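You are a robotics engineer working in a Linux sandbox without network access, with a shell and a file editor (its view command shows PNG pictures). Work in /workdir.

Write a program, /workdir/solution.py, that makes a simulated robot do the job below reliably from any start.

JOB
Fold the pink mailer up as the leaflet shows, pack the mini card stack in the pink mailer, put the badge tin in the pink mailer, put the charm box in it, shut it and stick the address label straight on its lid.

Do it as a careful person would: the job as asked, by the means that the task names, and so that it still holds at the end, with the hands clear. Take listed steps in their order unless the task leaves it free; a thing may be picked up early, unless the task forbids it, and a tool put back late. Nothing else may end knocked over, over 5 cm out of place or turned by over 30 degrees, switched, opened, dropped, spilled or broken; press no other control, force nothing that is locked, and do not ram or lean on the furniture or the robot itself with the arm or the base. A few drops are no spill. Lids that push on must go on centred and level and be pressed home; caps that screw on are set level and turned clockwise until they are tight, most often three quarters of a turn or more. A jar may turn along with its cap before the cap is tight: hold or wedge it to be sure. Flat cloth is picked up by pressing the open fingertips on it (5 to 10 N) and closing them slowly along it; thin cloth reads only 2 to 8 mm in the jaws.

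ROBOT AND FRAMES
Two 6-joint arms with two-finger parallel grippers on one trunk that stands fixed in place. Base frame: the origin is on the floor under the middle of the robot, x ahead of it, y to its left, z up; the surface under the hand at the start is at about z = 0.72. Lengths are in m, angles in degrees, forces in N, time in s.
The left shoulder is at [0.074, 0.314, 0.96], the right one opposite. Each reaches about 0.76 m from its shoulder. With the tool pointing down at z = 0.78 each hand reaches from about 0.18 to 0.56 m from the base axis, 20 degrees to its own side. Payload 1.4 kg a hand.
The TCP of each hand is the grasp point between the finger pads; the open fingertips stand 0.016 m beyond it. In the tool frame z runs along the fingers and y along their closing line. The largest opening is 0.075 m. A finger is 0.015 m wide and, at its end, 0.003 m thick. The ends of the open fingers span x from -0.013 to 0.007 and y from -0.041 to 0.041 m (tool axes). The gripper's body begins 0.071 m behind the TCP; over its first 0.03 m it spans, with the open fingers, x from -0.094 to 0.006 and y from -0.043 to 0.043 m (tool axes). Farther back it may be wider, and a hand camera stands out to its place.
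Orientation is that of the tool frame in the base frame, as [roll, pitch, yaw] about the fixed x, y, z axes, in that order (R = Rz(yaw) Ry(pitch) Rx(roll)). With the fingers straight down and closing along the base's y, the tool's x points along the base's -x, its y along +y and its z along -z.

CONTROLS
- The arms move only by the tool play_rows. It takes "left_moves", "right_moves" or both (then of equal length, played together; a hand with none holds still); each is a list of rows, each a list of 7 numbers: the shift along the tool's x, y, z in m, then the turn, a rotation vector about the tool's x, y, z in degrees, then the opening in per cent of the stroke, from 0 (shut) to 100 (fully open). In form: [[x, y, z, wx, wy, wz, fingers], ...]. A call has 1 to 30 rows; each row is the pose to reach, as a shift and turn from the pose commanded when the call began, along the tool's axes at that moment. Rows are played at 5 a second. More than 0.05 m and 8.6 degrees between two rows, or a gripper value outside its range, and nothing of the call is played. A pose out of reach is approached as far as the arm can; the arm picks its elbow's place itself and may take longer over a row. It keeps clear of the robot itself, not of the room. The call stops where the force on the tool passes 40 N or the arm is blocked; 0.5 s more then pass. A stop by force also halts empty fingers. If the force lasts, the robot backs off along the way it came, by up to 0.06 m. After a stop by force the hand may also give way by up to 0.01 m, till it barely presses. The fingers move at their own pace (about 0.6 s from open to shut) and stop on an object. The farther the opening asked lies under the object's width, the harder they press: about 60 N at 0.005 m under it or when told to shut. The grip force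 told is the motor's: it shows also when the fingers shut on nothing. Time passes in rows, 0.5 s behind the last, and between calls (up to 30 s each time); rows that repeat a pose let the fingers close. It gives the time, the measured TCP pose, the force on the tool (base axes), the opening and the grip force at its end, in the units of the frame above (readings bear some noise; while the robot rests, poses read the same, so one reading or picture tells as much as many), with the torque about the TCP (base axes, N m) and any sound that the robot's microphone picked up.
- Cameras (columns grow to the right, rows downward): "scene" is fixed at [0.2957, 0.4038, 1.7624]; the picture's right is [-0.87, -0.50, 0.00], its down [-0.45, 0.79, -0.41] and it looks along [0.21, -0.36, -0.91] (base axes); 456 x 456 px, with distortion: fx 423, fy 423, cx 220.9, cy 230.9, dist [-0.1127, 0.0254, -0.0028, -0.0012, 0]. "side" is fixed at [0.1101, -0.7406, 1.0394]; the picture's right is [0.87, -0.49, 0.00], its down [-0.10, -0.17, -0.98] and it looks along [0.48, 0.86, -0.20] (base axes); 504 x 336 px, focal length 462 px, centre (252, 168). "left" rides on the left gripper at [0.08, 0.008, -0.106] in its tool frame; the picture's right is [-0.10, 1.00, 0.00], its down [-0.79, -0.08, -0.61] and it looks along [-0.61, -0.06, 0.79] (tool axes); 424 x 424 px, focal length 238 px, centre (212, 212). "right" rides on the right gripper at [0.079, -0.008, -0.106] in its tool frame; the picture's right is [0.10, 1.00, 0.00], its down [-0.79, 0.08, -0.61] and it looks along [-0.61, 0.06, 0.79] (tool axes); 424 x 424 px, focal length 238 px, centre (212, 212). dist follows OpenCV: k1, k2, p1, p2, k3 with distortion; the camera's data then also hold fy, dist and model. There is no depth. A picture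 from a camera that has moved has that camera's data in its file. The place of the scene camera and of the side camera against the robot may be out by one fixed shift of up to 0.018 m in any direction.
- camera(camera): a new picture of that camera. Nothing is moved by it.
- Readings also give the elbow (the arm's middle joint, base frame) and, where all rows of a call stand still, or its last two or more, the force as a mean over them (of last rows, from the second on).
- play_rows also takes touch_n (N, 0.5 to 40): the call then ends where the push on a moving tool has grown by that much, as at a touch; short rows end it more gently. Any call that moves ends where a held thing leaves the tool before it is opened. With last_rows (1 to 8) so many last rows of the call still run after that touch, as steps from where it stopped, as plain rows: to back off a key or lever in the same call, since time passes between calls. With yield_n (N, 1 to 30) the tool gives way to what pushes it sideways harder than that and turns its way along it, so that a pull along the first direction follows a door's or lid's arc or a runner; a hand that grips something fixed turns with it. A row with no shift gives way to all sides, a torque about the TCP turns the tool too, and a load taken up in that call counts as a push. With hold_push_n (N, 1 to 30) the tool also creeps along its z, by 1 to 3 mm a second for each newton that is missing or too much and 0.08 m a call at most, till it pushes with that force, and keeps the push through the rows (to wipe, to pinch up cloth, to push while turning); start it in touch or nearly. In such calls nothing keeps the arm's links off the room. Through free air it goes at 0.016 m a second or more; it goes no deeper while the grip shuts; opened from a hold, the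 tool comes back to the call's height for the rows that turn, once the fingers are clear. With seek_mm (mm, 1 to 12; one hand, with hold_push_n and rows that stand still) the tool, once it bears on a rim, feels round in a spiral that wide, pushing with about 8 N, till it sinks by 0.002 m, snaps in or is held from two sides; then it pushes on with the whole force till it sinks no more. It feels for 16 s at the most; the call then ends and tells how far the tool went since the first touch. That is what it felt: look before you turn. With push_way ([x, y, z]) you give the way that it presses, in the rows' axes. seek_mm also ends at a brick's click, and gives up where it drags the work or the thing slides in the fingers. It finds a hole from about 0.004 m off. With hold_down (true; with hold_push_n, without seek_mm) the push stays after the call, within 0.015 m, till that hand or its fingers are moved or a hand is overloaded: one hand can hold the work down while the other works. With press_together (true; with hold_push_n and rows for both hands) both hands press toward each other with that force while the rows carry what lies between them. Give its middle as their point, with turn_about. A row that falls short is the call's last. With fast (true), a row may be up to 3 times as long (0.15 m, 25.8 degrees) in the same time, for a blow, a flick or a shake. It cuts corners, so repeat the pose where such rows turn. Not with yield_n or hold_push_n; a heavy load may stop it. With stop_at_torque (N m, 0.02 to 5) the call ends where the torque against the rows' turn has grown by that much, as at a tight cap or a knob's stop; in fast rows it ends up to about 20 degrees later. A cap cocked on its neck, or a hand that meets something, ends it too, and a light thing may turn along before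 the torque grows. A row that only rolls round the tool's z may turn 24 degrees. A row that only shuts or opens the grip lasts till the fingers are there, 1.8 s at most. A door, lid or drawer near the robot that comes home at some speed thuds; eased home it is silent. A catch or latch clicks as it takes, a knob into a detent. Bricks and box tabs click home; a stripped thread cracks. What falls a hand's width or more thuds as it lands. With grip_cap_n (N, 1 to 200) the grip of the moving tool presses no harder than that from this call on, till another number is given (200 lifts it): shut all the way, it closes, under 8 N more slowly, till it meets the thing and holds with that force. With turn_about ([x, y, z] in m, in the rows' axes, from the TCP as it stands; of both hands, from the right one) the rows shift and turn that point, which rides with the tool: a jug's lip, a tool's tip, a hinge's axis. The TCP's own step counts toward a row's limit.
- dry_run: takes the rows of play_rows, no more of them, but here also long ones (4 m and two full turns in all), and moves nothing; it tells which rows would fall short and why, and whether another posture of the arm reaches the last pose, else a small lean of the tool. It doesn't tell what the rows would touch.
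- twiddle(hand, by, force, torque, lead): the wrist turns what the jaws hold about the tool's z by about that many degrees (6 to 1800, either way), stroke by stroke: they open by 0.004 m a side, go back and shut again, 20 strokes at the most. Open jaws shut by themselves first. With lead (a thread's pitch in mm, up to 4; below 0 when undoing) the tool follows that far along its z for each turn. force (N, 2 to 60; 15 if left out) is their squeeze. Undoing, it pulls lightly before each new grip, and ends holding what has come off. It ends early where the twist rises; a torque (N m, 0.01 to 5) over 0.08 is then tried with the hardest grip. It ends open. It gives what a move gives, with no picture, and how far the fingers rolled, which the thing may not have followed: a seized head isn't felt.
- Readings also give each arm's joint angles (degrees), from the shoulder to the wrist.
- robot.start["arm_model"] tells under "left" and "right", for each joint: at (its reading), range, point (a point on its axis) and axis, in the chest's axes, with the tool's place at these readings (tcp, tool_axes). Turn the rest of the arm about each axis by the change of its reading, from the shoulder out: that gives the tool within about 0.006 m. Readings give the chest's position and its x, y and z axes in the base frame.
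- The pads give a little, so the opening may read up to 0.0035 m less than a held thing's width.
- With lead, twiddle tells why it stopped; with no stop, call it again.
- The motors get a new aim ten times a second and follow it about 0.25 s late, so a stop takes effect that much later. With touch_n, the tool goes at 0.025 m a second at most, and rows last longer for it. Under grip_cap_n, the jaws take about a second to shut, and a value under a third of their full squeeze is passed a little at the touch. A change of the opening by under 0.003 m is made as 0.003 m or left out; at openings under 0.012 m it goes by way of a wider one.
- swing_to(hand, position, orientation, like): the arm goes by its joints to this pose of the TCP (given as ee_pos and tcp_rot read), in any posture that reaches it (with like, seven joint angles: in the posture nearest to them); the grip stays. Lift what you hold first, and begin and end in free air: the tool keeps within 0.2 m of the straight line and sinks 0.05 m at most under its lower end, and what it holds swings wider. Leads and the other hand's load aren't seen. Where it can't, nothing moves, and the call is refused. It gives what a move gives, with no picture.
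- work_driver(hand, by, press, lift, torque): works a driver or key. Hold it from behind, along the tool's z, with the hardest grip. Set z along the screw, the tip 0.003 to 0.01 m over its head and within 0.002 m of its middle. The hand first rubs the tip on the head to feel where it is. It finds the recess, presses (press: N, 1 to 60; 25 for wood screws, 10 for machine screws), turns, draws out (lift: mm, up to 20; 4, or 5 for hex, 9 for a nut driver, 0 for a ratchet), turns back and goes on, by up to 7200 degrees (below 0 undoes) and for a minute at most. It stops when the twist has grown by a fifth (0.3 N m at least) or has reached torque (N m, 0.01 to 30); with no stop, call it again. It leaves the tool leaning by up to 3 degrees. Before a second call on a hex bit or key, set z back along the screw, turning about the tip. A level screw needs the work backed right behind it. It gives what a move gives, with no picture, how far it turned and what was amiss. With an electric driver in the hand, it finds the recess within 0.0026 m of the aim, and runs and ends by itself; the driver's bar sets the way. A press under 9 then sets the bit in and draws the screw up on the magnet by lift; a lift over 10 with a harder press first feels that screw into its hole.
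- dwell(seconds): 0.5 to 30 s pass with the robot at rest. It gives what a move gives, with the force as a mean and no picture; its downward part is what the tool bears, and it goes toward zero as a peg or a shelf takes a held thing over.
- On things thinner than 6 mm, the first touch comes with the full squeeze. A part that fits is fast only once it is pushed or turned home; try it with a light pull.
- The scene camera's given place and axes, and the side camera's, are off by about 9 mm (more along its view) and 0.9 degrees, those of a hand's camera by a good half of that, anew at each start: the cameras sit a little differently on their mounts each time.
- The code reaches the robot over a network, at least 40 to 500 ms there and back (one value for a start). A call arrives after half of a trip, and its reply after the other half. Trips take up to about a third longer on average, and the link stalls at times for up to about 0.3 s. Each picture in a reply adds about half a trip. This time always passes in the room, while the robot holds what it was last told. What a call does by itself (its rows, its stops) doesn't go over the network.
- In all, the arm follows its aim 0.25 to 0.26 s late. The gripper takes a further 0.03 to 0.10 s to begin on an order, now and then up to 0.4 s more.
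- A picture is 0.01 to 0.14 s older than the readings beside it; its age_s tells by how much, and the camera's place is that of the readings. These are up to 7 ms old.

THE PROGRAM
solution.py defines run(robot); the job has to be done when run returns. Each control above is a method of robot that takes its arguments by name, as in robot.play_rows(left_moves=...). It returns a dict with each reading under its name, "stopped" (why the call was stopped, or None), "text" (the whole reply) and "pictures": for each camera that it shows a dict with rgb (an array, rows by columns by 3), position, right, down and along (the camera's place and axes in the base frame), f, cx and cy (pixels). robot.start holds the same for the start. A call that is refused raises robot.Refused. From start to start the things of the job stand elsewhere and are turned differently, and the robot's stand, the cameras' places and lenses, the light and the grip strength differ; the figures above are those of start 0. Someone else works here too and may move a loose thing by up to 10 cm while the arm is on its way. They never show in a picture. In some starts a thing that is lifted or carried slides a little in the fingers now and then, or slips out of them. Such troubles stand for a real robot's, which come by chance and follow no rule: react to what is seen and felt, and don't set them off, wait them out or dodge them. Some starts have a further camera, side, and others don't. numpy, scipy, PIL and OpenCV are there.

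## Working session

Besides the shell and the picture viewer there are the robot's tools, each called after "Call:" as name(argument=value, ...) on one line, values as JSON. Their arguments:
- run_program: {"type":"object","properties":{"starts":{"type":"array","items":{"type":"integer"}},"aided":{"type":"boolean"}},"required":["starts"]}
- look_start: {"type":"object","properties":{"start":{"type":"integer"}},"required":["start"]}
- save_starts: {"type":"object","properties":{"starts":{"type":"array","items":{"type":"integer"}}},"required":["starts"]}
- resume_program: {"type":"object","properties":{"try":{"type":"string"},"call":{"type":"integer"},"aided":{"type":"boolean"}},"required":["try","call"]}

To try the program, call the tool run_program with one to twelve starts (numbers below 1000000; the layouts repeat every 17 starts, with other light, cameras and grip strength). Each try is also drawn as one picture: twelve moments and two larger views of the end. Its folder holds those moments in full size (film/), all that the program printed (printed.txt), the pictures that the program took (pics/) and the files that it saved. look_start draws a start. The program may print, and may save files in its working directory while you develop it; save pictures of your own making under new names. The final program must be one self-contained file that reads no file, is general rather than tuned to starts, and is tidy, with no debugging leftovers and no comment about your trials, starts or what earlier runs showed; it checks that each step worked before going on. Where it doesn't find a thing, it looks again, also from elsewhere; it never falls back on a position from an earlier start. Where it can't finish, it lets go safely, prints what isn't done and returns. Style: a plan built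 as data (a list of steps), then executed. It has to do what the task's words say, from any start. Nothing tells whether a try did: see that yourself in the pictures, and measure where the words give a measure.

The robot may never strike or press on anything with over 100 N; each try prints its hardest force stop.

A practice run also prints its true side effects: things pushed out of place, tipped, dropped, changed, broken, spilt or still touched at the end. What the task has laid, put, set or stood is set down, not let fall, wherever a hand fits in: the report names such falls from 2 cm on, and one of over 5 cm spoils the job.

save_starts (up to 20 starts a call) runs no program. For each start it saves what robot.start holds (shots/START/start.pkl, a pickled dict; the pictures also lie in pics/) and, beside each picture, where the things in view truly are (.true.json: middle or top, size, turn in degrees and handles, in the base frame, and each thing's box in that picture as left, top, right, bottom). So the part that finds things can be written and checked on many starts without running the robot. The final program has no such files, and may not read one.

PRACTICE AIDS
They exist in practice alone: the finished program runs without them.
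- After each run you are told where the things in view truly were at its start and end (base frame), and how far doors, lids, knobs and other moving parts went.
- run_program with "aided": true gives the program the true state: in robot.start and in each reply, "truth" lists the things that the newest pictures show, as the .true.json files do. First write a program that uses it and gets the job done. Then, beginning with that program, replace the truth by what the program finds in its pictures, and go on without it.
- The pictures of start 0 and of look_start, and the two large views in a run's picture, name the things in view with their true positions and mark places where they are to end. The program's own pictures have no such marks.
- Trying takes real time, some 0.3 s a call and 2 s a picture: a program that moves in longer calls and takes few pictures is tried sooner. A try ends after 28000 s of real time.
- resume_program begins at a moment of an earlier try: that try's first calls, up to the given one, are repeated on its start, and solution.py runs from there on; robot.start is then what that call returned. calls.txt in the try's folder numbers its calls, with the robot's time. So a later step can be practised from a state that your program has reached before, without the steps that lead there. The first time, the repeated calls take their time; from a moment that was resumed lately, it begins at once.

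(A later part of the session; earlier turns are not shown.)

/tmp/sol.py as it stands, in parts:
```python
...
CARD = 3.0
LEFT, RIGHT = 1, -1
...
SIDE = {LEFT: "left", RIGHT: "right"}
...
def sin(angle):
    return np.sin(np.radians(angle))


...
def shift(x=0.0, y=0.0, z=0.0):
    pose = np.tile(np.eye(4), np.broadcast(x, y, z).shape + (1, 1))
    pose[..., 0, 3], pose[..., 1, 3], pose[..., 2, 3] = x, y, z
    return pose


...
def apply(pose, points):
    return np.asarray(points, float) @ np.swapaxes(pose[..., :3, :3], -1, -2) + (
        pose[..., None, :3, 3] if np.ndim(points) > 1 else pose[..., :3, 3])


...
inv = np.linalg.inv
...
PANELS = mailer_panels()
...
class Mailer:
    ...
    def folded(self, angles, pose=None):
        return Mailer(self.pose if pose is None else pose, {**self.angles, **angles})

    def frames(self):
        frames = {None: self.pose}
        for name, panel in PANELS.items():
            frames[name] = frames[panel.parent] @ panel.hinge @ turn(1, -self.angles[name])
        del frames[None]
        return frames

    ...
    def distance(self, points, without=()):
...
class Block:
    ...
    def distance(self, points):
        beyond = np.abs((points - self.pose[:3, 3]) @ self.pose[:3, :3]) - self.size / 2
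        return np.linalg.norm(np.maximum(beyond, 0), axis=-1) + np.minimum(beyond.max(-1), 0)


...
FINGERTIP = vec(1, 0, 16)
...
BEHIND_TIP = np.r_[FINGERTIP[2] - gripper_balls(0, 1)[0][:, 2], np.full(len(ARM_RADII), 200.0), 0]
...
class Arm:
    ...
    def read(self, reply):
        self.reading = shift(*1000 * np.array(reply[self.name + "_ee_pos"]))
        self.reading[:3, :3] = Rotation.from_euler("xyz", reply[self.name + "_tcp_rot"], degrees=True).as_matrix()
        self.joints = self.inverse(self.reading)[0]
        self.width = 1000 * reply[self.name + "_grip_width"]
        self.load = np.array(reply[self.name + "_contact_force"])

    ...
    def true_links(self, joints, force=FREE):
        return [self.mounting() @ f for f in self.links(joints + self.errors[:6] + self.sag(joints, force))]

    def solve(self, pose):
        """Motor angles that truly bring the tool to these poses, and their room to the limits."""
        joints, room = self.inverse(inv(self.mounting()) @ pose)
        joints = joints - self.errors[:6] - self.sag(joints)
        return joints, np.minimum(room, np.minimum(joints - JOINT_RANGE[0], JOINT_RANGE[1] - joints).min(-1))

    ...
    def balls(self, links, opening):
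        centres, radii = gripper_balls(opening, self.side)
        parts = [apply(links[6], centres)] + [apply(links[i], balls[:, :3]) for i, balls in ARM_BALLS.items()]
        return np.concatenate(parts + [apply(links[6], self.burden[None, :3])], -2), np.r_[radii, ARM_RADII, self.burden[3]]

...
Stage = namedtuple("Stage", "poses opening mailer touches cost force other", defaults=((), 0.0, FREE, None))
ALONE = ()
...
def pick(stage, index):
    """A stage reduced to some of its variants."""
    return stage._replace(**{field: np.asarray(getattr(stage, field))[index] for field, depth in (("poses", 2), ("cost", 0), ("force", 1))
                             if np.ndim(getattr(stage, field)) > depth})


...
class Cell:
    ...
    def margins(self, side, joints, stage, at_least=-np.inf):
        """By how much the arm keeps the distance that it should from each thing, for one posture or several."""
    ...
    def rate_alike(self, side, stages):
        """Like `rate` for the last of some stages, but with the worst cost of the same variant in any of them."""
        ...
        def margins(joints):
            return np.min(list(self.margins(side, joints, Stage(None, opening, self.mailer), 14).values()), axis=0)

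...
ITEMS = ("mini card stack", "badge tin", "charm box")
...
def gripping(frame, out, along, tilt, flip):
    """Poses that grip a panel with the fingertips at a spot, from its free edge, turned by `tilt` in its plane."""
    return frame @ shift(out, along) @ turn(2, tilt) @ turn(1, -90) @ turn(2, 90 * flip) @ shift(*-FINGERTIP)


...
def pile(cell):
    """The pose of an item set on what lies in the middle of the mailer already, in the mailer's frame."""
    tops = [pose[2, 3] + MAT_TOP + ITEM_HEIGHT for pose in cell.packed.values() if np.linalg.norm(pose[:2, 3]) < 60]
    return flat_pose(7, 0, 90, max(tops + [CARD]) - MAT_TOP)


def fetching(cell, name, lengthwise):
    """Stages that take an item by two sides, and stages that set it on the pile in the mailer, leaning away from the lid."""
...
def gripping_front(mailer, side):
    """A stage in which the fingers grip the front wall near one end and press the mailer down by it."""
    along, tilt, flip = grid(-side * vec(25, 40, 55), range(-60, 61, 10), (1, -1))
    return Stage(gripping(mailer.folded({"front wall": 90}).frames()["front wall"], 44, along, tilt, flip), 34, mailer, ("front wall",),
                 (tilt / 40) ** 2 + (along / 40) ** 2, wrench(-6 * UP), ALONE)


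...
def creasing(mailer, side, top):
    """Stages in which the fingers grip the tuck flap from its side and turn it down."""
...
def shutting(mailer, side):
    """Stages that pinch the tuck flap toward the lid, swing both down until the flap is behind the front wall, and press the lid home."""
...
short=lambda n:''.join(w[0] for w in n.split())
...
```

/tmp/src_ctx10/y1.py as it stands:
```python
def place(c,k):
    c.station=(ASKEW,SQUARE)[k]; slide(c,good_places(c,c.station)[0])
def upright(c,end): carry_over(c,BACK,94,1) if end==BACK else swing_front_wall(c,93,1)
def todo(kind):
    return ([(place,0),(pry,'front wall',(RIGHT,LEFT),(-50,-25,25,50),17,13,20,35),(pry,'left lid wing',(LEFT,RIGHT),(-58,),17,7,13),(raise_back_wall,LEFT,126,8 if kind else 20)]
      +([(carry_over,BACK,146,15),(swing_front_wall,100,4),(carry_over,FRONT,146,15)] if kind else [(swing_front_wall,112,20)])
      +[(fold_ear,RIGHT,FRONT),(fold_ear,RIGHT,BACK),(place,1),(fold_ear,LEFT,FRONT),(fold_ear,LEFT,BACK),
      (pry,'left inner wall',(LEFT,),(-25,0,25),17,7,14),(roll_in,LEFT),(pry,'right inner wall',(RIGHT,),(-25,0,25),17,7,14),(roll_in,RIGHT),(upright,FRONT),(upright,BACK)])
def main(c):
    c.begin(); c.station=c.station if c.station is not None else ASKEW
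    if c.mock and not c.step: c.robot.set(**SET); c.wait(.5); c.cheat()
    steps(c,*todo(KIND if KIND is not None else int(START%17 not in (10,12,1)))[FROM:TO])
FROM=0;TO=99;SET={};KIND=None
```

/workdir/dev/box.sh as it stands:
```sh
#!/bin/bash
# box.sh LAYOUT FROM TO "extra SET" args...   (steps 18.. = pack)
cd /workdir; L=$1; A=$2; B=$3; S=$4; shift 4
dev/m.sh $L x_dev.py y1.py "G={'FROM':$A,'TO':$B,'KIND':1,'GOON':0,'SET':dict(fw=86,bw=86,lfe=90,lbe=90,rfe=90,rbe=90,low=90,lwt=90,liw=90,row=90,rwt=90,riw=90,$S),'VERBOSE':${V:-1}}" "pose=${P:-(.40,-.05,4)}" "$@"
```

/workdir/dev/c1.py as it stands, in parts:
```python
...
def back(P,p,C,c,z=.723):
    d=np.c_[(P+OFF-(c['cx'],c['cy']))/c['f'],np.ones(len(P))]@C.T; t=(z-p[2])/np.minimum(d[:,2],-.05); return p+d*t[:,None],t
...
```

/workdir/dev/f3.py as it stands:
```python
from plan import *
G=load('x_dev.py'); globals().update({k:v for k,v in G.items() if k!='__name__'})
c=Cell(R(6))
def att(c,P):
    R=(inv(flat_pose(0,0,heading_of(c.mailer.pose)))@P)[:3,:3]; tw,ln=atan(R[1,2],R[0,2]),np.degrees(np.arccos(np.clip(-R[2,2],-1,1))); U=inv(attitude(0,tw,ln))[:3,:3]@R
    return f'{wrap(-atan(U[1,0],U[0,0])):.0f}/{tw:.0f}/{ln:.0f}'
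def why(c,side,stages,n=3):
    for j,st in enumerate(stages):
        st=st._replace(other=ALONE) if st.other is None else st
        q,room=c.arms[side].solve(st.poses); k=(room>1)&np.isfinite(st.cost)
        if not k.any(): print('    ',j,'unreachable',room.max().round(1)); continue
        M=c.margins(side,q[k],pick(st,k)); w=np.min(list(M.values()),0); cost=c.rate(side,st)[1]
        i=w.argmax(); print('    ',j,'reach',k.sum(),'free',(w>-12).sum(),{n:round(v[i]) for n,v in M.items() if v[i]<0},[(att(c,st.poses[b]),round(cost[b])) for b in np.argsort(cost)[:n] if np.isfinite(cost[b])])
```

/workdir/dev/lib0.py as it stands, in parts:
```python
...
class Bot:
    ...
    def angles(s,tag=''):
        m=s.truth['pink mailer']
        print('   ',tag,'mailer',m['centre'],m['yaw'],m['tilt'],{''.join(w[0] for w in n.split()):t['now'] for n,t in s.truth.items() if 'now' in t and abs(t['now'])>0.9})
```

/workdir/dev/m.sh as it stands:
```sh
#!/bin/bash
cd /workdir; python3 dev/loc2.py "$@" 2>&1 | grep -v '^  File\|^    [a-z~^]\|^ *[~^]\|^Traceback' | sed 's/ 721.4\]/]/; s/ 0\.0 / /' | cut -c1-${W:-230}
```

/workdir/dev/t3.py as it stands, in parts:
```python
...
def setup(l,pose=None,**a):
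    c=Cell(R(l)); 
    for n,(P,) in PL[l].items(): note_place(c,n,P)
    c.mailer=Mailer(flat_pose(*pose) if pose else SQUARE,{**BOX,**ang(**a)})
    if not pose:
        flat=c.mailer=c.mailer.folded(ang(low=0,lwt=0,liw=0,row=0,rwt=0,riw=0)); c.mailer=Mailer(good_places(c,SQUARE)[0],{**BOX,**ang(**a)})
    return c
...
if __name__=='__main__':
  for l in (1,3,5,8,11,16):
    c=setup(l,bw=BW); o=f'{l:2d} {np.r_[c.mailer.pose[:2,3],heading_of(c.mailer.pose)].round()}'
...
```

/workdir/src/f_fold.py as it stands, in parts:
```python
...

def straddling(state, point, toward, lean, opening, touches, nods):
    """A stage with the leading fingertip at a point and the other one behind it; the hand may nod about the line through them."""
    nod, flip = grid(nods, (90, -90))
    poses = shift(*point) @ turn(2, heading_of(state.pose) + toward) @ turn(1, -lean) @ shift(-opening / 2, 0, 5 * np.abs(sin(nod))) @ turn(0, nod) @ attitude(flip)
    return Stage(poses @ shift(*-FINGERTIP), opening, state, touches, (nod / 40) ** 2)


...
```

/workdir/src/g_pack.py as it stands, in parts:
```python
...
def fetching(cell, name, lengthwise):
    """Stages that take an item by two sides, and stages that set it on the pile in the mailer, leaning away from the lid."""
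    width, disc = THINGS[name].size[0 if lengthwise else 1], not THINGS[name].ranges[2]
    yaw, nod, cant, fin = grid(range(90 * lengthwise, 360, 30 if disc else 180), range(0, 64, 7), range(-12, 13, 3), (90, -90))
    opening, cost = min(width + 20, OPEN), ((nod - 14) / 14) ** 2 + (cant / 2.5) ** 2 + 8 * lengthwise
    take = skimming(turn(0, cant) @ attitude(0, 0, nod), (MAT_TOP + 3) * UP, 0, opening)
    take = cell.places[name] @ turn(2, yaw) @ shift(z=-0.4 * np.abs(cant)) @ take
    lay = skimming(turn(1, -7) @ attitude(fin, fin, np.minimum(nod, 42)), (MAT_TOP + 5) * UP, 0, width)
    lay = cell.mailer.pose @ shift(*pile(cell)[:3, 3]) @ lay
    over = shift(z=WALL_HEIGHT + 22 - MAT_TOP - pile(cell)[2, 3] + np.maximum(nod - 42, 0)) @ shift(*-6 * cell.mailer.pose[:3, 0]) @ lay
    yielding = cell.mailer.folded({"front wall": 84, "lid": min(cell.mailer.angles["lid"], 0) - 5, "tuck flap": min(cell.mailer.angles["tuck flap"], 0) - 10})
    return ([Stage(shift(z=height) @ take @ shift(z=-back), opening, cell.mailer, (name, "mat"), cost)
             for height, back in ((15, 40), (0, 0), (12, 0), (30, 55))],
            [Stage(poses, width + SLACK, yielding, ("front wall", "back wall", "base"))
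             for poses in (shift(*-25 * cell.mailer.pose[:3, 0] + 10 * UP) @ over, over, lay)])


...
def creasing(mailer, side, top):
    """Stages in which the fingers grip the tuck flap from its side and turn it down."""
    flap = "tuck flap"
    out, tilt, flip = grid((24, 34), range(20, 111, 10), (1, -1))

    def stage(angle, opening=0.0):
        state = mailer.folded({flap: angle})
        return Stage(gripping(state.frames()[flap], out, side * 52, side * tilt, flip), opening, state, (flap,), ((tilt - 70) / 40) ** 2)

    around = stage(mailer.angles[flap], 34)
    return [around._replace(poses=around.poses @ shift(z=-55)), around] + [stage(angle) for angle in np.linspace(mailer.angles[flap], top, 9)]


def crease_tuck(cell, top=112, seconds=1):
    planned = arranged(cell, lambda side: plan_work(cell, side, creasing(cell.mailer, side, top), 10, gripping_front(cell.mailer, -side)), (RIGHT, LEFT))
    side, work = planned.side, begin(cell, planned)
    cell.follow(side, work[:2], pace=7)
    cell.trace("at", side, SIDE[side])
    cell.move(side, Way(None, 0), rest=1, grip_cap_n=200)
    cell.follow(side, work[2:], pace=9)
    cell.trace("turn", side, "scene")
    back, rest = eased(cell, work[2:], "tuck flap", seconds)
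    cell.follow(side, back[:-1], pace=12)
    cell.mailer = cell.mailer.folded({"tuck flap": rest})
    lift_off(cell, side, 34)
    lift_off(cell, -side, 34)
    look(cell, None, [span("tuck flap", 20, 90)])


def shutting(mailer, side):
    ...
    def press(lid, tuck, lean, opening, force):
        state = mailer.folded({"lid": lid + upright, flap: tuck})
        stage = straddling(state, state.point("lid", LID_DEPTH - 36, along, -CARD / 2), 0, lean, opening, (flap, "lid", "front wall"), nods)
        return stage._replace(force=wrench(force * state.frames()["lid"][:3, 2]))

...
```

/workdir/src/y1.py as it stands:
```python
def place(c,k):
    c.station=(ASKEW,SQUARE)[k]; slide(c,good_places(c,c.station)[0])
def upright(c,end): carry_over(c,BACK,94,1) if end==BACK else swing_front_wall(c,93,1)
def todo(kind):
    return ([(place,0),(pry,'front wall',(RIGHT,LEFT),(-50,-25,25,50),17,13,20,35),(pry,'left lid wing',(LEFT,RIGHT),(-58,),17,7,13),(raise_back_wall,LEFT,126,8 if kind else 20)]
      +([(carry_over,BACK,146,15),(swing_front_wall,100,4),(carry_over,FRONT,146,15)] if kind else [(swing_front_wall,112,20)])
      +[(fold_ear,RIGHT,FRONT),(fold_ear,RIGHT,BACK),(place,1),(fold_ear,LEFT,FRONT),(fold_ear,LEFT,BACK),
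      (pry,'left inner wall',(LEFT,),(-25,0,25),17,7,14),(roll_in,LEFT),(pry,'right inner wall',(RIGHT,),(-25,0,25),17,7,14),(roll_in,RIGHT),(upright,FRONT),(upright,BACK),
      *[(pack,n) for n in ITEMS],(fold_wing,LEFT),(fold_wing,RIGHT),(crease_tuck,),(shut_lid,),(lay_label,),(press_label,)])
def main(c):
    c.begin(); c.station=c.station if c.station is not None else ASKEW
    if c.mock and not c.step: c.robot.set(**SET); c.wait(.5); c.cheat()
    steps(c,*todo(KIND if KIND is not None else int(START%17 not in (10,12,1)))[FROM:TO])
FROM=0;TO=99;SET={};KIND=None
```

```bash
cd /workdir/dev && cat >> t3.py <<'E'
def which(c,side,st):
    arm=c.arms[side]; q=arm.solve(st.poses)[0]; C,Rr=arm.balls(arm.true_links(q),st.opening); o=[]
    for n in PANELS:
        d=st.mailer.distance(C,[k for k in PANELS if k!=n])-Rr
        if n in st.touches: d[BEHIND_TIP<75]=99
        i=d.argmin()
        if d[i]<8: o.append((short(n),int(i),int(BEHIND_TIP[i]),round(float(d[i]),1)))
    return o
E
cat > t1.py <<'E'
from t3 import *
c=setup(5,bw=90)
for n,lw in zip(ITEMS,(0,0,1)):
    a,b=fetching(c,n,lw); st=b[2]._replace(other=ALONE); q,room=c.arms[LEFT].solve(st.poses); m=c.margins(LEFT,q,st)['mailer']; m[room<1]=-99
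    seen=set()
    for i in np.argsort(-m):
        k=att(c,st.poses[i])
        if k not in seen and m[i]>-90: seen.add(k); print(n,k,m[i].round(),which(c,LEFT,pick(st,i)))
    c.packed[n]=pile(c); c.blocks.pop(n)
E
python3 t1.py
```

```text
mini card stack -90/-45/10 -11.0 [('l', 16, 63, 1.1)]
mini card stack -91/-64/16 -11.0 [('l', 16, 63, 1.0)]
mini card stack -91/-72/22 -12.0 [('l', 16, 63, 0.6)]
mini card stack -92/-77/29 -12.0 [('l', 16, 63, 0.1)]
mini card stack -90/-0/7 -14.0 [('l', 16, 63, 1.1), ('rfe', 29, 62, 3.0), ('row', 29, 62, 4.0), ('rwt', 29, 62, -0.3), ('riw', 29, 62, -0.3)]
mini card stack -92/-80/36 -17.0 [('l', 16, 63, -0.6)]
mini card stack -93/-82/42 -24.0 [('l', 16, 63, -1.4)]
badge tin -90/-45/10 -9.0 [('l', 16, 63, 3.5)]
badge tin -90/-0/7 -9.0 [('l', 16, 63, 3.4)]
badge tin -91/-64/16 -9.0 [('l', 16, 63, 3.3)]
badge tin -91/-72/22 -9.0 [('l', 16, 63, 3.0)]
badge tin -92/-77/29 -10.0 [('l', 16, 63, 2.5)]
badge tin -92/-80/36 -10.0 [('l', 16, 63, 1.8)]
badge tin -93/-82/42 -11.0 [('l', 16, 63, 0.9)]
charm box -90/-45/10 -12.0 [('l', 16, 63, 0.0)]
charm box -90/-0/7 -12.0 [('l', 16, 63, -0.0)]
charm box -91/-64/16 -13.0 [('l', 16, 63, -0.1)]
charm box -91/-72/22 -16.0 [('l', 16, 63, -0.4)]
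charm box -92/-77/29 -20.0 [('l', 16, 63, -1.0)]
charm box -92/-80/36 -25.0 [('l', 16, 63, -1.6)]
charm box -93/-82/42 -32.0 [('l', 16, 63, -2.5)]
```

```bash
cd /workdir && sed -i 's/yielding, ("front wall", "back wall", "base"))/yielding, ("front wall", "back wall", "lid", "base"))/' src/g_pack.py && cd dev && sed -i 's/for l in (1,3,5,8,11,16):/for l in (0,1,5,8,11,16):/' t3.py && time python3 t3.py 90 2>&1 | tail -12; cd ..; dev/box.sh 6 21 25 "llw=10" film=3 mu_table=.5 mu_finger=.8 | tail -60
```

```text
 0 [385. -50.   0.]| 29 0.1s cant -9 -93/-82/42 {badge tin: (-2, 1), room: (-3, 1), mailer: (-6, 6)}| 1 0.9s cant 0 -91/-64/16 {room: (-1, 2), mailer: (-1, 6)}| 0 0.2s cant 0 -91/-64/16 {}
 1 [400. -50.   5.]| 16 0.1s cant -9 -91/-72/22 {badge tin: (-2, 1), room: (-2, 3), mailer: (-3, 6)}| 0 1.0s cant 0 -91/-64/16 {mailer: (-1, 6)}| 0 0.2s cant 0 -91/-64/16 {}
 5 [370. -70.  10.]| 2 0.2s cant 0 -91/-64/16 {mailer: (-3, 6)}| 0 1.0s cant 0 -91/-64/16 {mailer: (-1, 6)}| 10 0.2s cant 0 -92/-77/29 {mailer: (-2, 5)}
 8 [ 445. -150.    0.]| 4 0.2s cant 0 -92/-77/29 {room: (-2, 5), mailer: (-4, 6)}| 2 1.0s cant 0 -92/-77/29 {room: (-2, 5), mailer: (-2, 6)}| 1 0.2s cant 0 -92/-77/29 {room: (-2, 5)}
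11 [370. -50.  15.]| 8 0.1s cant 6 -90/-45/10 {badge tin: (-1, 1), room: (-3, 3), mailer: (-2, 6)}| 0 1.1s cant 0 -91/-64/16 {mailer: (-1, 6)}| 0 0.2s cant 0 -91/-64/16 {}
16 [325. -70.  15.]| 2 0.2s cant 0 -90/-45/10 {mailer: (-2, 6)}| 0 1.1s cant 0 -91/-64/16 {mailer: (-1, 6)}| 0 0.2s cant 0 -91/-64/16 {}
   SOUND #3 a click
>> fold_wing 1
   thread left 1.4s room 9 effort 4 {'mailer': (-1, 13)} -80/-75/80
   thread right 0.2s room 7 effort 9 {'mailer': (-2, 15)} -91/99/24
#7 t19 in tip[ 74.6 119.  119.9] err[-0.1  0.1  0.4] F[-3.1  2.9  3.7] w-0.0 lag [4. 0.] | [400.  -49.8] 4.0 fw=86 bw=86 lfe=90 lbe=90 low=90 lwt=90 liw=90 llw=10 rfe=90 rbe=90 row=90 rwt=90 riw=90
#9 t34 held tip[ 54.2  44.9 116.3] err[ 4.3  4.7 -0.9] F[-7.6  5.   4. ] w-0.1 lag [15.  3.] | [399.6 -49.4] 3.6 fw=86 bw=84 l=1.6 lfe=90 lbe=90 low=90 lwt=90 liw=90 llw=176 rfe=90 rbe=90 row=90 rwt=90 riw=90
#13 t41 done | [399.5 -49.3] 3.6 fw=86 bw=85 l=0.5 lfe=90 lbe=90 low=90 lwt=90 liw=90 llw=104 rfe=90 rbe=90 row=90 rwt=90 riw=90
>> fold_wing -1
   thread right 1.1s room 6 effort 13 {'address label': (-2, 0), 'mailer': (-2, 13)} 40/75/70 80/75/70
   thread left 0.2s room 4 effort 22 {'mailer': (-7, 0)} -89/-100/24
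   thread right 1.8s room 6 effort 13 {'address label': (-2, 0), 'mailer': (-2, 13)} 40/75/70 80/75/70
   thread left 0.2s room 4 effort 22 {'mailer': (-7, 0)} -89/-100/24
#18 t58 in tip[  89.1 -116.1  118.6] err[-0.1 -0.2  0.3] F[-0.2 -4.   2. ] w0.0 lag [8. 1.] | [399.1 -49.7] 3.8 fw=86 bw=85 l=1.1 lfe=90 lbe=90 low=90 lwt=90 liw=90 llw=103 rfe=90 rbe=90 row=90 rwt=90 riw=90
#20 t74 held tip[ 55.5 -45.7 116.6] err[ 4.3 -5.4 -0.6] F[-9.5 -2.4  2.6] w-0.1 lag [15.  3.] | [398.6 -49.8 722.6] 4.2 1.2 fw=86 bw=84 l=3.3 tf=-0.5 lfe=90 lbe=90 low=90 lwt=90 liw=90 llw=103 rfe=90 rbe=90 row=90 rwt=90 riw=90 rl
#24 t82 done | [398.6 -49.8] 4.1 fw=86 bw=85 l=0.7 lfe=90 lbe=90 low=90 lwt=90 liw=90 llw=103 rfe=90 rbe=90 row=90 rwt=90 riw=90 rlw=103
>> crease_tuck
   NO WAY right [399. -50.   4.]
   NO WAY left [399. -50.   4.]
   NO WAY right [400. -70.  25.]
   NO WAY left [400. -70.  25.]
   NO WAY right [385. -70.  35.]
   NO WAY left [385. -70.  35.]
   NO WAY right [370. -50.  25.]
   NO WAY left [370. -50.  25.]
   NO WAY right [415. -50.  35.]
   NO WAY left [415. -50.  35.]
   NO WAY right [400. -30.  25.]
   NO WAY left [400. -30.  25.]
   NO WAY right [370. -90.  25.]
   NO WAY left [370. -90.  25.]
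   NO WAY right [430. -50.  25.]
   NO WAY left [430. -50.  25.]
   NO WAY right [400. -50.  15.]
   NO WAY left [400. -50.  15.]
   NO WAY right [415. -90.  35.]
   NO WAY left [415. -90.  35.]
   NO WAY right [385. -30.  35.]
   NO WAY left [385. -30.  35.]
   NO WAY right [430. -90.  25.]
   NO WAY left [430. -90.  25.]
   NO WAY right [370. -70.  15.]
   NO WAY left [370. -70.  15.]
   NO WAY right [400. -90.  15.]
   NO WAY left [400. -90.  15.]
   NO WAY right [ 400. -110.   25.]
   NO WAY left [ 400. -110.   25.]
   TROUBLE the arms cannot get at the work
sol.Trouble: the left hand cannot reach along its way

near {'d': 0.071, 'who': ('left_rail', 'right_rail'), 'call': 21} hits [('lf-1_1', 'tuck_flap'), ('lf1_1', 'tuck_flap'), ('rf-1_1', 'tuck_flap'), ('rf1_1', 'tuck_flap')]
real	0m26.898s
user	0m25.406s
sys	0m0.347s
```

```bash
cd /workdir/dev && cat > t1.py <<'E'
from t3 import *
c=setup(6,(400,-50,4),bw=85,llw=103,rlw=103)
for side in (RIGHT,LEFT):
    st=creasing(c.mailer,side,112); print(side); why(c,side,st,4)
E
python3 t1.py
```

```text
-1
     0 reach 19 free 19 {} [('-94/92/70', 0), ('-93/93/60', 0), ('-93/93/60', 0), ('87/93/60', 0)]
     1 reach 24 free 24 {} [('87/93/60', 0), ('-93/93/60', 0), ('87/93/60', 0), ('-93/93/60', 0)]
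     2 reach 24 free 24 {} [('87/93/60', 0), ('-93/93/60', 0), ('87/93/60', 0), ('-93/93/60', 0)]
     3 reach 24 free 24 {} [('95/85/60', 0), ('-85/85/60', 0), ('95/85/60', 0), ('-85/85/60', 0)]
     4 reach 24 free 24 {} [('103/77/63', 0), ('-77/77/63', 0), ('103/77/63', 0), ('-77/77/63', 0)]
     5 reach 24 free 24 {} [('112/71/66', 0), ('-68/71/66', 0), ('112/71/66', 0), ('-68/71/66', 0)]
     6 reach 24 free 24 {} [('127/74/78', 0), ('127/74/78', 0), ('121/66/72', 0), ('-59/66/72', 0)]
     7 reach 24 free 24 {} [('138/72/82', 0), ('138/72/82', 0), ('130/62/78', 0), ('-50/62/78', 0)]
     8 reach 12 free 12 {} [('-39/60/85', 0), ('-39/60/85', 0), ('-48/51/83', 0), ('-48/51/83', 1)]
     9 unreachable -2.7
     10 unreachable -15.7
1
     0 reach 20 free 20 {} [('-86/-92/70', 0), ('-86/-92/70', 0), ('-87/-93/60', 0), ('-87/-93/60', 0)]
     1 reach 14 free 14 {} [('-86/-92/70', 0), ('-86/-92/70', 0), ('-87/-93/60', 0), ('-87/-93/60', 0)]
     2 reach 14 free 14 {} [('-86/-92/70', 0), ('-86/-92/70', 0), ('-87/-93/60', 0), ('-87/-93/60', 0)]
     3 reach 16 free 16 {} [('-96/-87/70', 0), ('-96/-87/70', 0), ('-98/-88/80', 0), ('-95/-85/60', 0)]
     4 reach 16 free 16 {} [('-106/-82/72', 0), ('-106/-82/72', 0), ('-109/-86/81', 0), ('-103/-77/63', 0)]
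     5 reach 23 free 23 {} [('-116/-78/74', 0), ('-116/-78/74', 0), ('-121/-84/82', 0), ('-112/-71/66', 0)]
     6 reach 30 free 30 {} [('-127/-74/78', 0), ('-127/-74/78', 0), ('-134/-82/84', 0), ('-121/-66/72', 0)]
     7 reach 30 free 30 {} [('-138/-72/82', 0), ('42/-72/82', 0), ('-138/-72/82', 0), ('42/-72/82', 0)]
     8 reach 23 free 23 {} [('21/-80/88', 0), ('21/-80/88', 0), ('30/-70/86', 0), ('-115/-30/80', 1)]
     9 reach 4 free 4 {} [('-3/-90/90', 2), ('7/-80/91', 4), ('7/-80/91', 6), ('-3/-90/90', 7)]
     10 reach 2 free 0 {'mailer': -20} []
```

```bash
cd /workdir && python3 - <<'E'
import re
s=open('src/g_pack.py').read()
s=s.replace('''        state = mailer.folded({flap: angle})
        return Stage(gripping(state.frames()[flap], out, side * 52''','''        state = mailer.folded({flap: angle, "lid": mailer.angles["lid"] - 22 * angle / top})
        return Stage(gripping(state.frames()[flap], out, side * 52''')
s=s.replace('"""Stages in which the fingers grip the tuck flap from its side and turn it down."""','"""Stages in which the fingers grip the tuck flap from its side and turn it down, leaning the lid back."""')
s=s.replace('cell.mailer.folded({"tuck flap": rest})','cell.mailer.folded({"tuck flap": rest})')
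open('src/g_pack.py','w').write(s)
E
dev/box.sh 6 23 25 "llw=103,rlw=103" film=3 mu_table=.5 mu_finger=.8 | uniq | sed 's/lfe=90 lbe=90 low=90 lwt=90 liw=90//; s/rfe=90 rbe=90 row=90 rwt=90 riw=90//' | tail -40
```

```text
   SOUND #3 a click
>> crease_tuck
   NO WAY right [400. -50.   4.]
   NO WAY left [400. -50.   4.]
   NO WAY right [400. -70.  25.]
   NO WAY left [400. -70.  25.]
   NO WAY right [385. -70.  35.]
   NO WAY left [385. -70.  35.]
   NO WAY right [370. -50.  25.]
   NO WAY left [370. -50.  25.]
   NO WAY right [415. -50.  35.]
   NO WAY left [415. -50.  35.]
   NO WAY right [400. -30.  25.]
   NO WAY left [400. -30.  25.]
   NO WAY right [370. -90.  25.]
   NO WAY left [370. -90.  25.]
   NO WAY right [430. -50.  25.]
   NO WAY left [430. -50.  25.]
   NO WAY right [400. -50.  15.]
   NO WAY left [400. -50.  15.]
   NO WAY right [415. -90.  35.]
   NO WAY left [415. -90.  35.]
   NO WAY right [385. -30.  35.]
   NO WAY left [385. -30.  35.]
   NO WAY right [430. -90.  25.]
   NO WAY left [430. -90.  25.]
   NO WAY right [370. -70.  15.]
   NO WAY left [370. -70.  15.]
   NO WAY right [400. -90.  15.]
   NO WAY left [400. -90.  15.]
   NO WAY right [ 400. -110.   25.]
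   NO WAY left [ 400. -110.   25.]
   TROUBLE the arms cannot get at the work
sim.Refused: bad rows

near {'d': 0.1, 'who': ('left_cap1', 'beam'), 'call': 1} hits []
```

```bash
cd /workdir/dev && cat > t1.py <<'E'
from t3 import *
c=setup(6,(400,-50,4),bw=85,llw=103,rlw=103)
for side in (RIGHT,LEFT):
    st=[s._replace(other=ALONE) for s in creasing(c.mailer,side,112)]; print(side); why(c,side,st[-3:],4)
    q,cost=c.rate_alike(side,st); print(np.isfinite(cost).sum())
    J=np.array([c.arms[side].solve(s.poses)[0] for s in st]); R_=np.array([c.arms[side].solve(s.poses)[1] for s in st]); i=R_.min(0).argmax(); print(J[:,i].round(),R_[:,i].round())
    why(c,-side,[gripping_front(c.mailer,-side)])
E
python3 t1.py
```

```text
-1
     0 reach 24 free 24 {} [('136/72/81', 0), ('136/72/81', 0), ('129/63/77', 0), ('-51/63/77', 0)]
     1 reach 24 free 24 {} [('145/71/85', 0), ('145/71/85', 0), ('137/61/82', 0), ('-43/61/82', 0)]
     2 reach 5 free 0 {'mailer': -18} []
0
[[ -3.  48.  73.  75.  31.  76.]
 [  3.  46.  83.  57.  30.  88.]
 [  3.  46.  83.  57.  30.  88.]
 [  3.  41.  92.  42.  29.  88.]
 [  3.  37. 100.  26.  29.  88.]
 [  3.  35. 108.   9.  29.  88.]
 [  3.  34. 114.  -9.  29.  88.]
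 [  3.  36. 120. -27.  29.  89.]
 [  3.  39. 123. -45.  29.  89.]
 [  3.  44. 124. -63.  29.  89.]
 [  3.  51. 123. -80.  29.  90.]] [13. 16. 16. 16. 16. 16. 15. 15. 15. 15.  8.]
     0 reach 25 free 22 {} [('-90/-0/0', 0), ('-90/-90/10', 0), ('-90/90/10', 0)]
1
     0 reach 30 free 30 {} [('-136/-72/81', 0), ('44/-72/81', 0), ('-136/-72/81', 0), ('44/-72/81', 0)]
     1 reach 32 free 32 {} [('35/-71/85', 0), ('35/-71/85', 0), ('-137/-61/82', 0), ('26/-80/87', 0)]
     2 reach 11 free 0 {'mailer': -18} []
0
[[ 27.  45.  43.  78.  62. -55.]
 [ 30.  46.  53.  66.  62. -51.]
 [ 30.  46.  53.  66.  62. -51.]
 [ 32.  35.  73.  47.  69. -51.]
 [ 35.  26.  89.  31.  77. -52.]
 [ 38.  21. 103.  15.  85. -54.]
 [ 41.  18. 114.  -2.  92. -57.]
 [ 44.  19. 124. -21. 100. -62.]
 [ 46.  24. 131. -42. 105. -69.]
 [ 47.  33. 135. -64. 110. -77.]
 [ 48.  46. 134. -86. 111. -86.]] [ 9. 15. 15. 35. 55. 64. 60. 51. 44. 24.  2.]
     0 reach 53 free 32 {} [('90/-0/0', 0), ('90/-90/10', 0), ('90/90/10', 0)]
```

```bash
cd /workdir && python3 - <<'E'
s=open('src/g_pack.py').read()
s=s.replace('''out, side * 52, side * tilt, flip), opening, state, (flap,), ((tilt - 70) / 40) ** 2)''','''out, side * 58, side * tilt, flip), opening, state, (flap, f"{SIDE[side]} lid wing"),
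                     ((tilt - 60) / 40) ** 2)''').replace("def crease_tuck(cell, top=112, seconds=1)","def crease_tuck(cell, top=108, seconds=3)")
open('src/g_pack.py','w').write(s)
E
cat > dev/bx.sh <<'E'
#!/bin/bash
/workdir/dev/box.sh "$@" | sed 's/lfe=90 lbe=90 low=90 lwt=90 liw=90//; s/rfe=90 rbe=90 row=90 rwt=90 riw=90//' | awk '/NO WAY/{n++; if(n>3) next} {print}'
E
chmod +x dev/bx.sh; W=300 dev/bx.sh 6 23 25 "llw=103,rlw=103" film=3 mu_table=.5 mu_finger=.8 | tail -40
```

```text
   SOUND #3 a click
>> crease_tuck
   thread right 0.1s room 13 effort 0 {} -92/92/60 -37/60/86
   thread left 0.2s room 36 effort 5 {} -90/-90/50
#7 t18 at tip[ 64.5 -58.1 188.2] err[-0.1 -0.1  0. ] F[ 7.5 -5.1 -0.1] w34.0 lag [5. 1.] | [399.2 -50.2] 4.2 fw=90 bw=86  llw=103  rlw=103
#9 t24 turn tip[ 75.5 -58.1 160.6] err[-0.4 -0.1  3. ] F[-5.5  0.4  5.9] w2.8 lag [5. 0.] | [399.7 -50.1] 4.3 fw=90 bw=84 l=-14 tf=102 lfe=90 lbe=89 low=90 lwt=88 liw=90 llw=103 rfe=90 rbe=89 row=90 rwt=88 riw=90 rlw=103
#15 t35 done | [399.8 -50.1] 4.3 fw=87 bw=84 tf=53 lfe=90 lbe=89 low=90 lwt=88 liw=90 llw=103 rfe=90 rbe=89 row=90 rwt=88 riw=90 rlw=103
>> shut_lid
   NO WAY right [400. -50.   4.]
   NO WAY left [400. -50.   4.]
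   NO WAY right [400. -70.  25.]
   TROUBLE the arms cannot get at the work
#19 t42 recovered | [399.8 -50.1] 4.3 fw=86 bw=84 tf=53 lfe=90 lbe=89 low=90 lwt=89 liw=90 llw=103 rfe=90 rbe=89 row=90 rwt=89 riw=90 rlw=103
#21 t48 recovered | [399.8 -50.1] 4.3 fw=86 bw=84 tf=53 lfe=90 lbe=89 low=90 lwt=89 liw=90 llw=103 rfe=90 rbe=89 row=90 rwt=89 riw=90 rlw=103
>> shut_lid
   TROUBLE the arms cannot get at the work
sol.Trouble: the arms cannot get at the work

near {'d': 0.1, 'who': ('left_cap1', 'beam'), 'call': 1} hits []
```

```bash
cd /workdir/dev && cat > t1.py <<'E'
from t3 import *
c=setup(6,(400,-50,4),bw=85,llw=103,rlw=103,tf=53)
for side in (RIGHT,):
    st=[s._replace(other=ALONE) for s in shutting(c.mailer,side)]; print(side); why(c,side,st,2)
    for s in st:
        P=s.poses[len(s.poses)//2]; print(att(c,P),round(s.opening),np.linalg.norm(s.force[:3]).round(1),apply(inv(c.mailer.pose)@P,FINGERTIP).round(),which(c,side,pick(s,len(s.poses)//2)))
E
python3 t1.py
```

```text
-1
     0 reach 17 free 17 {} [('-90/90/45', 0), ('90/90/45', 0)]
     1 reach 20 free 20 {} [('-90/90/45', 0), ('90/90/45', 0)]
     2 reach 21 free 21 {} [('90/90/10', 0), ('-90/90/10', 0)]
     3 reach 22 free 22 {} [('90/90/0', 0), ('90/90/5', 0)]
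     4 reach 23 free 23 {} [('90/90/0', 0), ('90/90/5', 0)]
     5 reach 24 free 23 {} [('90/90/0', 0), ('90/90/5', 0)]
     6 reach 24 free 22 {} [('90/0/1', 0), ('90/79/5', 0)]
     7 reach 26 free 22 {} [('90/0/13', 0), ('91/21/14', 0)]
     8 reach 26 free 21 {} [('90/0/24', 0), ('91/12/24', 0)]
     9 reach 27 free 21 {} [('90/0/32', 0), ('91/9/32', 0)]
     10 reach 26 free 24 {} [('90/0/18', 0), ('89/-16/19', 0)]
     11 reach 25 free 25 {} [('90/0/8', 0), ('90/-32/9', 0)]
     12 reach 25 free 25 {} [('90/0/5', 0), ('90/-45/7', 0)]
     13 reach 25 free 25 {} [('90/0/5', 0), ('90/-45/7', 0)]
     14 reach 25 free 24 {} [('90/0/5', 0), ('90/-45/7', 0)]
90/90/0 75 0.0 [ 39. -10. 238.] []
90/90/0 75 0.0 [ 39. -10. 205.] []
90/90/0 39 0.2 [ 39. -10. 193.] []
90/90/0 44 0.6 [  6. -10. 171.] []
90/90/0 52 0.8 [ -7. -10. 141.] []
90/90/0 51 0.9 [ -3. -10. 122.] []
90/0/1 43 0.9 [  2. -10. 117.] []
90/0/13 43 1.2 [ -8. -10. 104.] []
90/0/24 43 1.4 [-14. -10.  91.] []
90/0/32 44 1.6 [-18. -10.  80.] []
-90/-0/18 58 1.5 [-29. -10.  82.] []
-90/-0/8 75 2.0 [-40. -10.  80.] []
-90/-0/5 75 3.0 [-43. -10.  72.] []
-90/-0/5 75 4.0 [-44. -10.  63.] []
-90/-0/5 75 8.0 [-44. -10.  62.] []
```

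```bash
cd /workdir && python3 - <<'E'
s=open('src/g_pack.py').read()
s=s.replace('''along, -CARD / 2), 0, lean, opening, (flap, "lid", "front wall"), nods)''','''along, -CARD / 2), 180, -lean, opening, (flap, "lid", "front wall"), nods, -1)''')
open('src/g_pack.py','w').write(s)
s=open('src/f_fold.py').read()
s=s.replace('''def straddling(state, point, toward, lean, opening, touches, nods):
    """A stage with the leading fingertip at a point and the other one behind it; the hand may nod about the line through them."""''','''def straddling(state, point, toward, lean, opening, touches, nods, finger=1):
    """A stage with the leading (1) or the trailing (-1) fingertip at a point; the hand may nod about the line through both."""''')
s=s.replace('shift(-opening / 2, 0, 5 * np.abs(sin(nod)))','shift(-finger * opening / 2, 0, 5 * np.abs(sin(nod)))')
open('src/f_fold.py','w').write(s)
E
W=300 dev/bx.sh 6 24 25 "llw=103,rlw=103,tf=53" film=12 mu_table=.5 mu_finger=.8 | tail -40
```

```text
   SOUND #3 a click
>> shut_lid
   thread right 0.2s room 9 effort 0 {} 90/90/20 91/77/21
#5 t11 shut tip[ 37.   -9.8 194.2] err[-0.8  0.2 -0.1] F[9.  4.1 3. ] w39.1 lag [5. 1.] | [400.  -50. ] 4.0 fw=86 bw=86 tf=53  llw=103  rlw=103
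#6 t14 shut tip[-10.2  -9.4 146.3] err[-2.5  0.6  3.1] F[6.5 2.5 2.7] w52.2 lag [3. 1.] | [405.2 -49.6 742.8] 4.0 24.6 fw=86 bw=84 l=57 tf=70  llw=103  rlw=103
#7 t16 shut tip[ -2.4  -9.3 122.8] err[-3.   0.7  3.9] F[-1.1  0.3  6.3] w42.8 lag [14.  1.] | [414.2 -48.9 755.6] 4.0 42.1 fw=91 bw=84 l=82 tf=72  llw=103  rlw=103
#8 t18 shut tip[ -0.3  -8.3 108.4] err[20.   1.7 27. ] F[-2.4 -5.3 16.3] w44.0 lag [48.  8.] | [414.  -48.9 755.3] 4.0 41.7 fw=91 bw=84 l=82 tf=72  llw=103  rlw=103
#9 t20 shut tip[-18.8  -7.4 113.1] err[22.9  2.6 30.8] F[-10.3  -6.6  15.5] w75.0 lag [49.  8.] | [414.4 -48.2 755.2] 4.0 41.5 fw=91 bw=84 l=83 tf=71 lfe=90 lbe=90 low=90 lwt=89 liw=90 llw=103  rlw=103
#10 t21 shut tip[ 12.1  -5.8 115.7] err[57.5  4.2 52.2] F[-6.  -7.6 26. ] w75.2 lag [106.  18.] | [424.1 -47.5 763.7] 4.0 55.6 fw=91 bw=84 l=83 tf=71 lfe=90 lbe=90 low=90 lwt=89 liw=90 llw=103 rfe=90 rbe=90 row=90 rwt=89 riw=90 rlw=103
#12 t25 done | [437.2 -59.7] 9.5 fw=86 bw=90 l=52 tf=55  llw=103  rlw=103
   things mcs[174. 447.  14.] 10/0 bt[204. 360.  14.] -4/0 cb[185. 267.  14.] 2/0 al[ -33. -324.   75.] -76/0
near {'d': 0.1, 'who': ('left_cap1', 'beam'), 'call': 1} hits []
```

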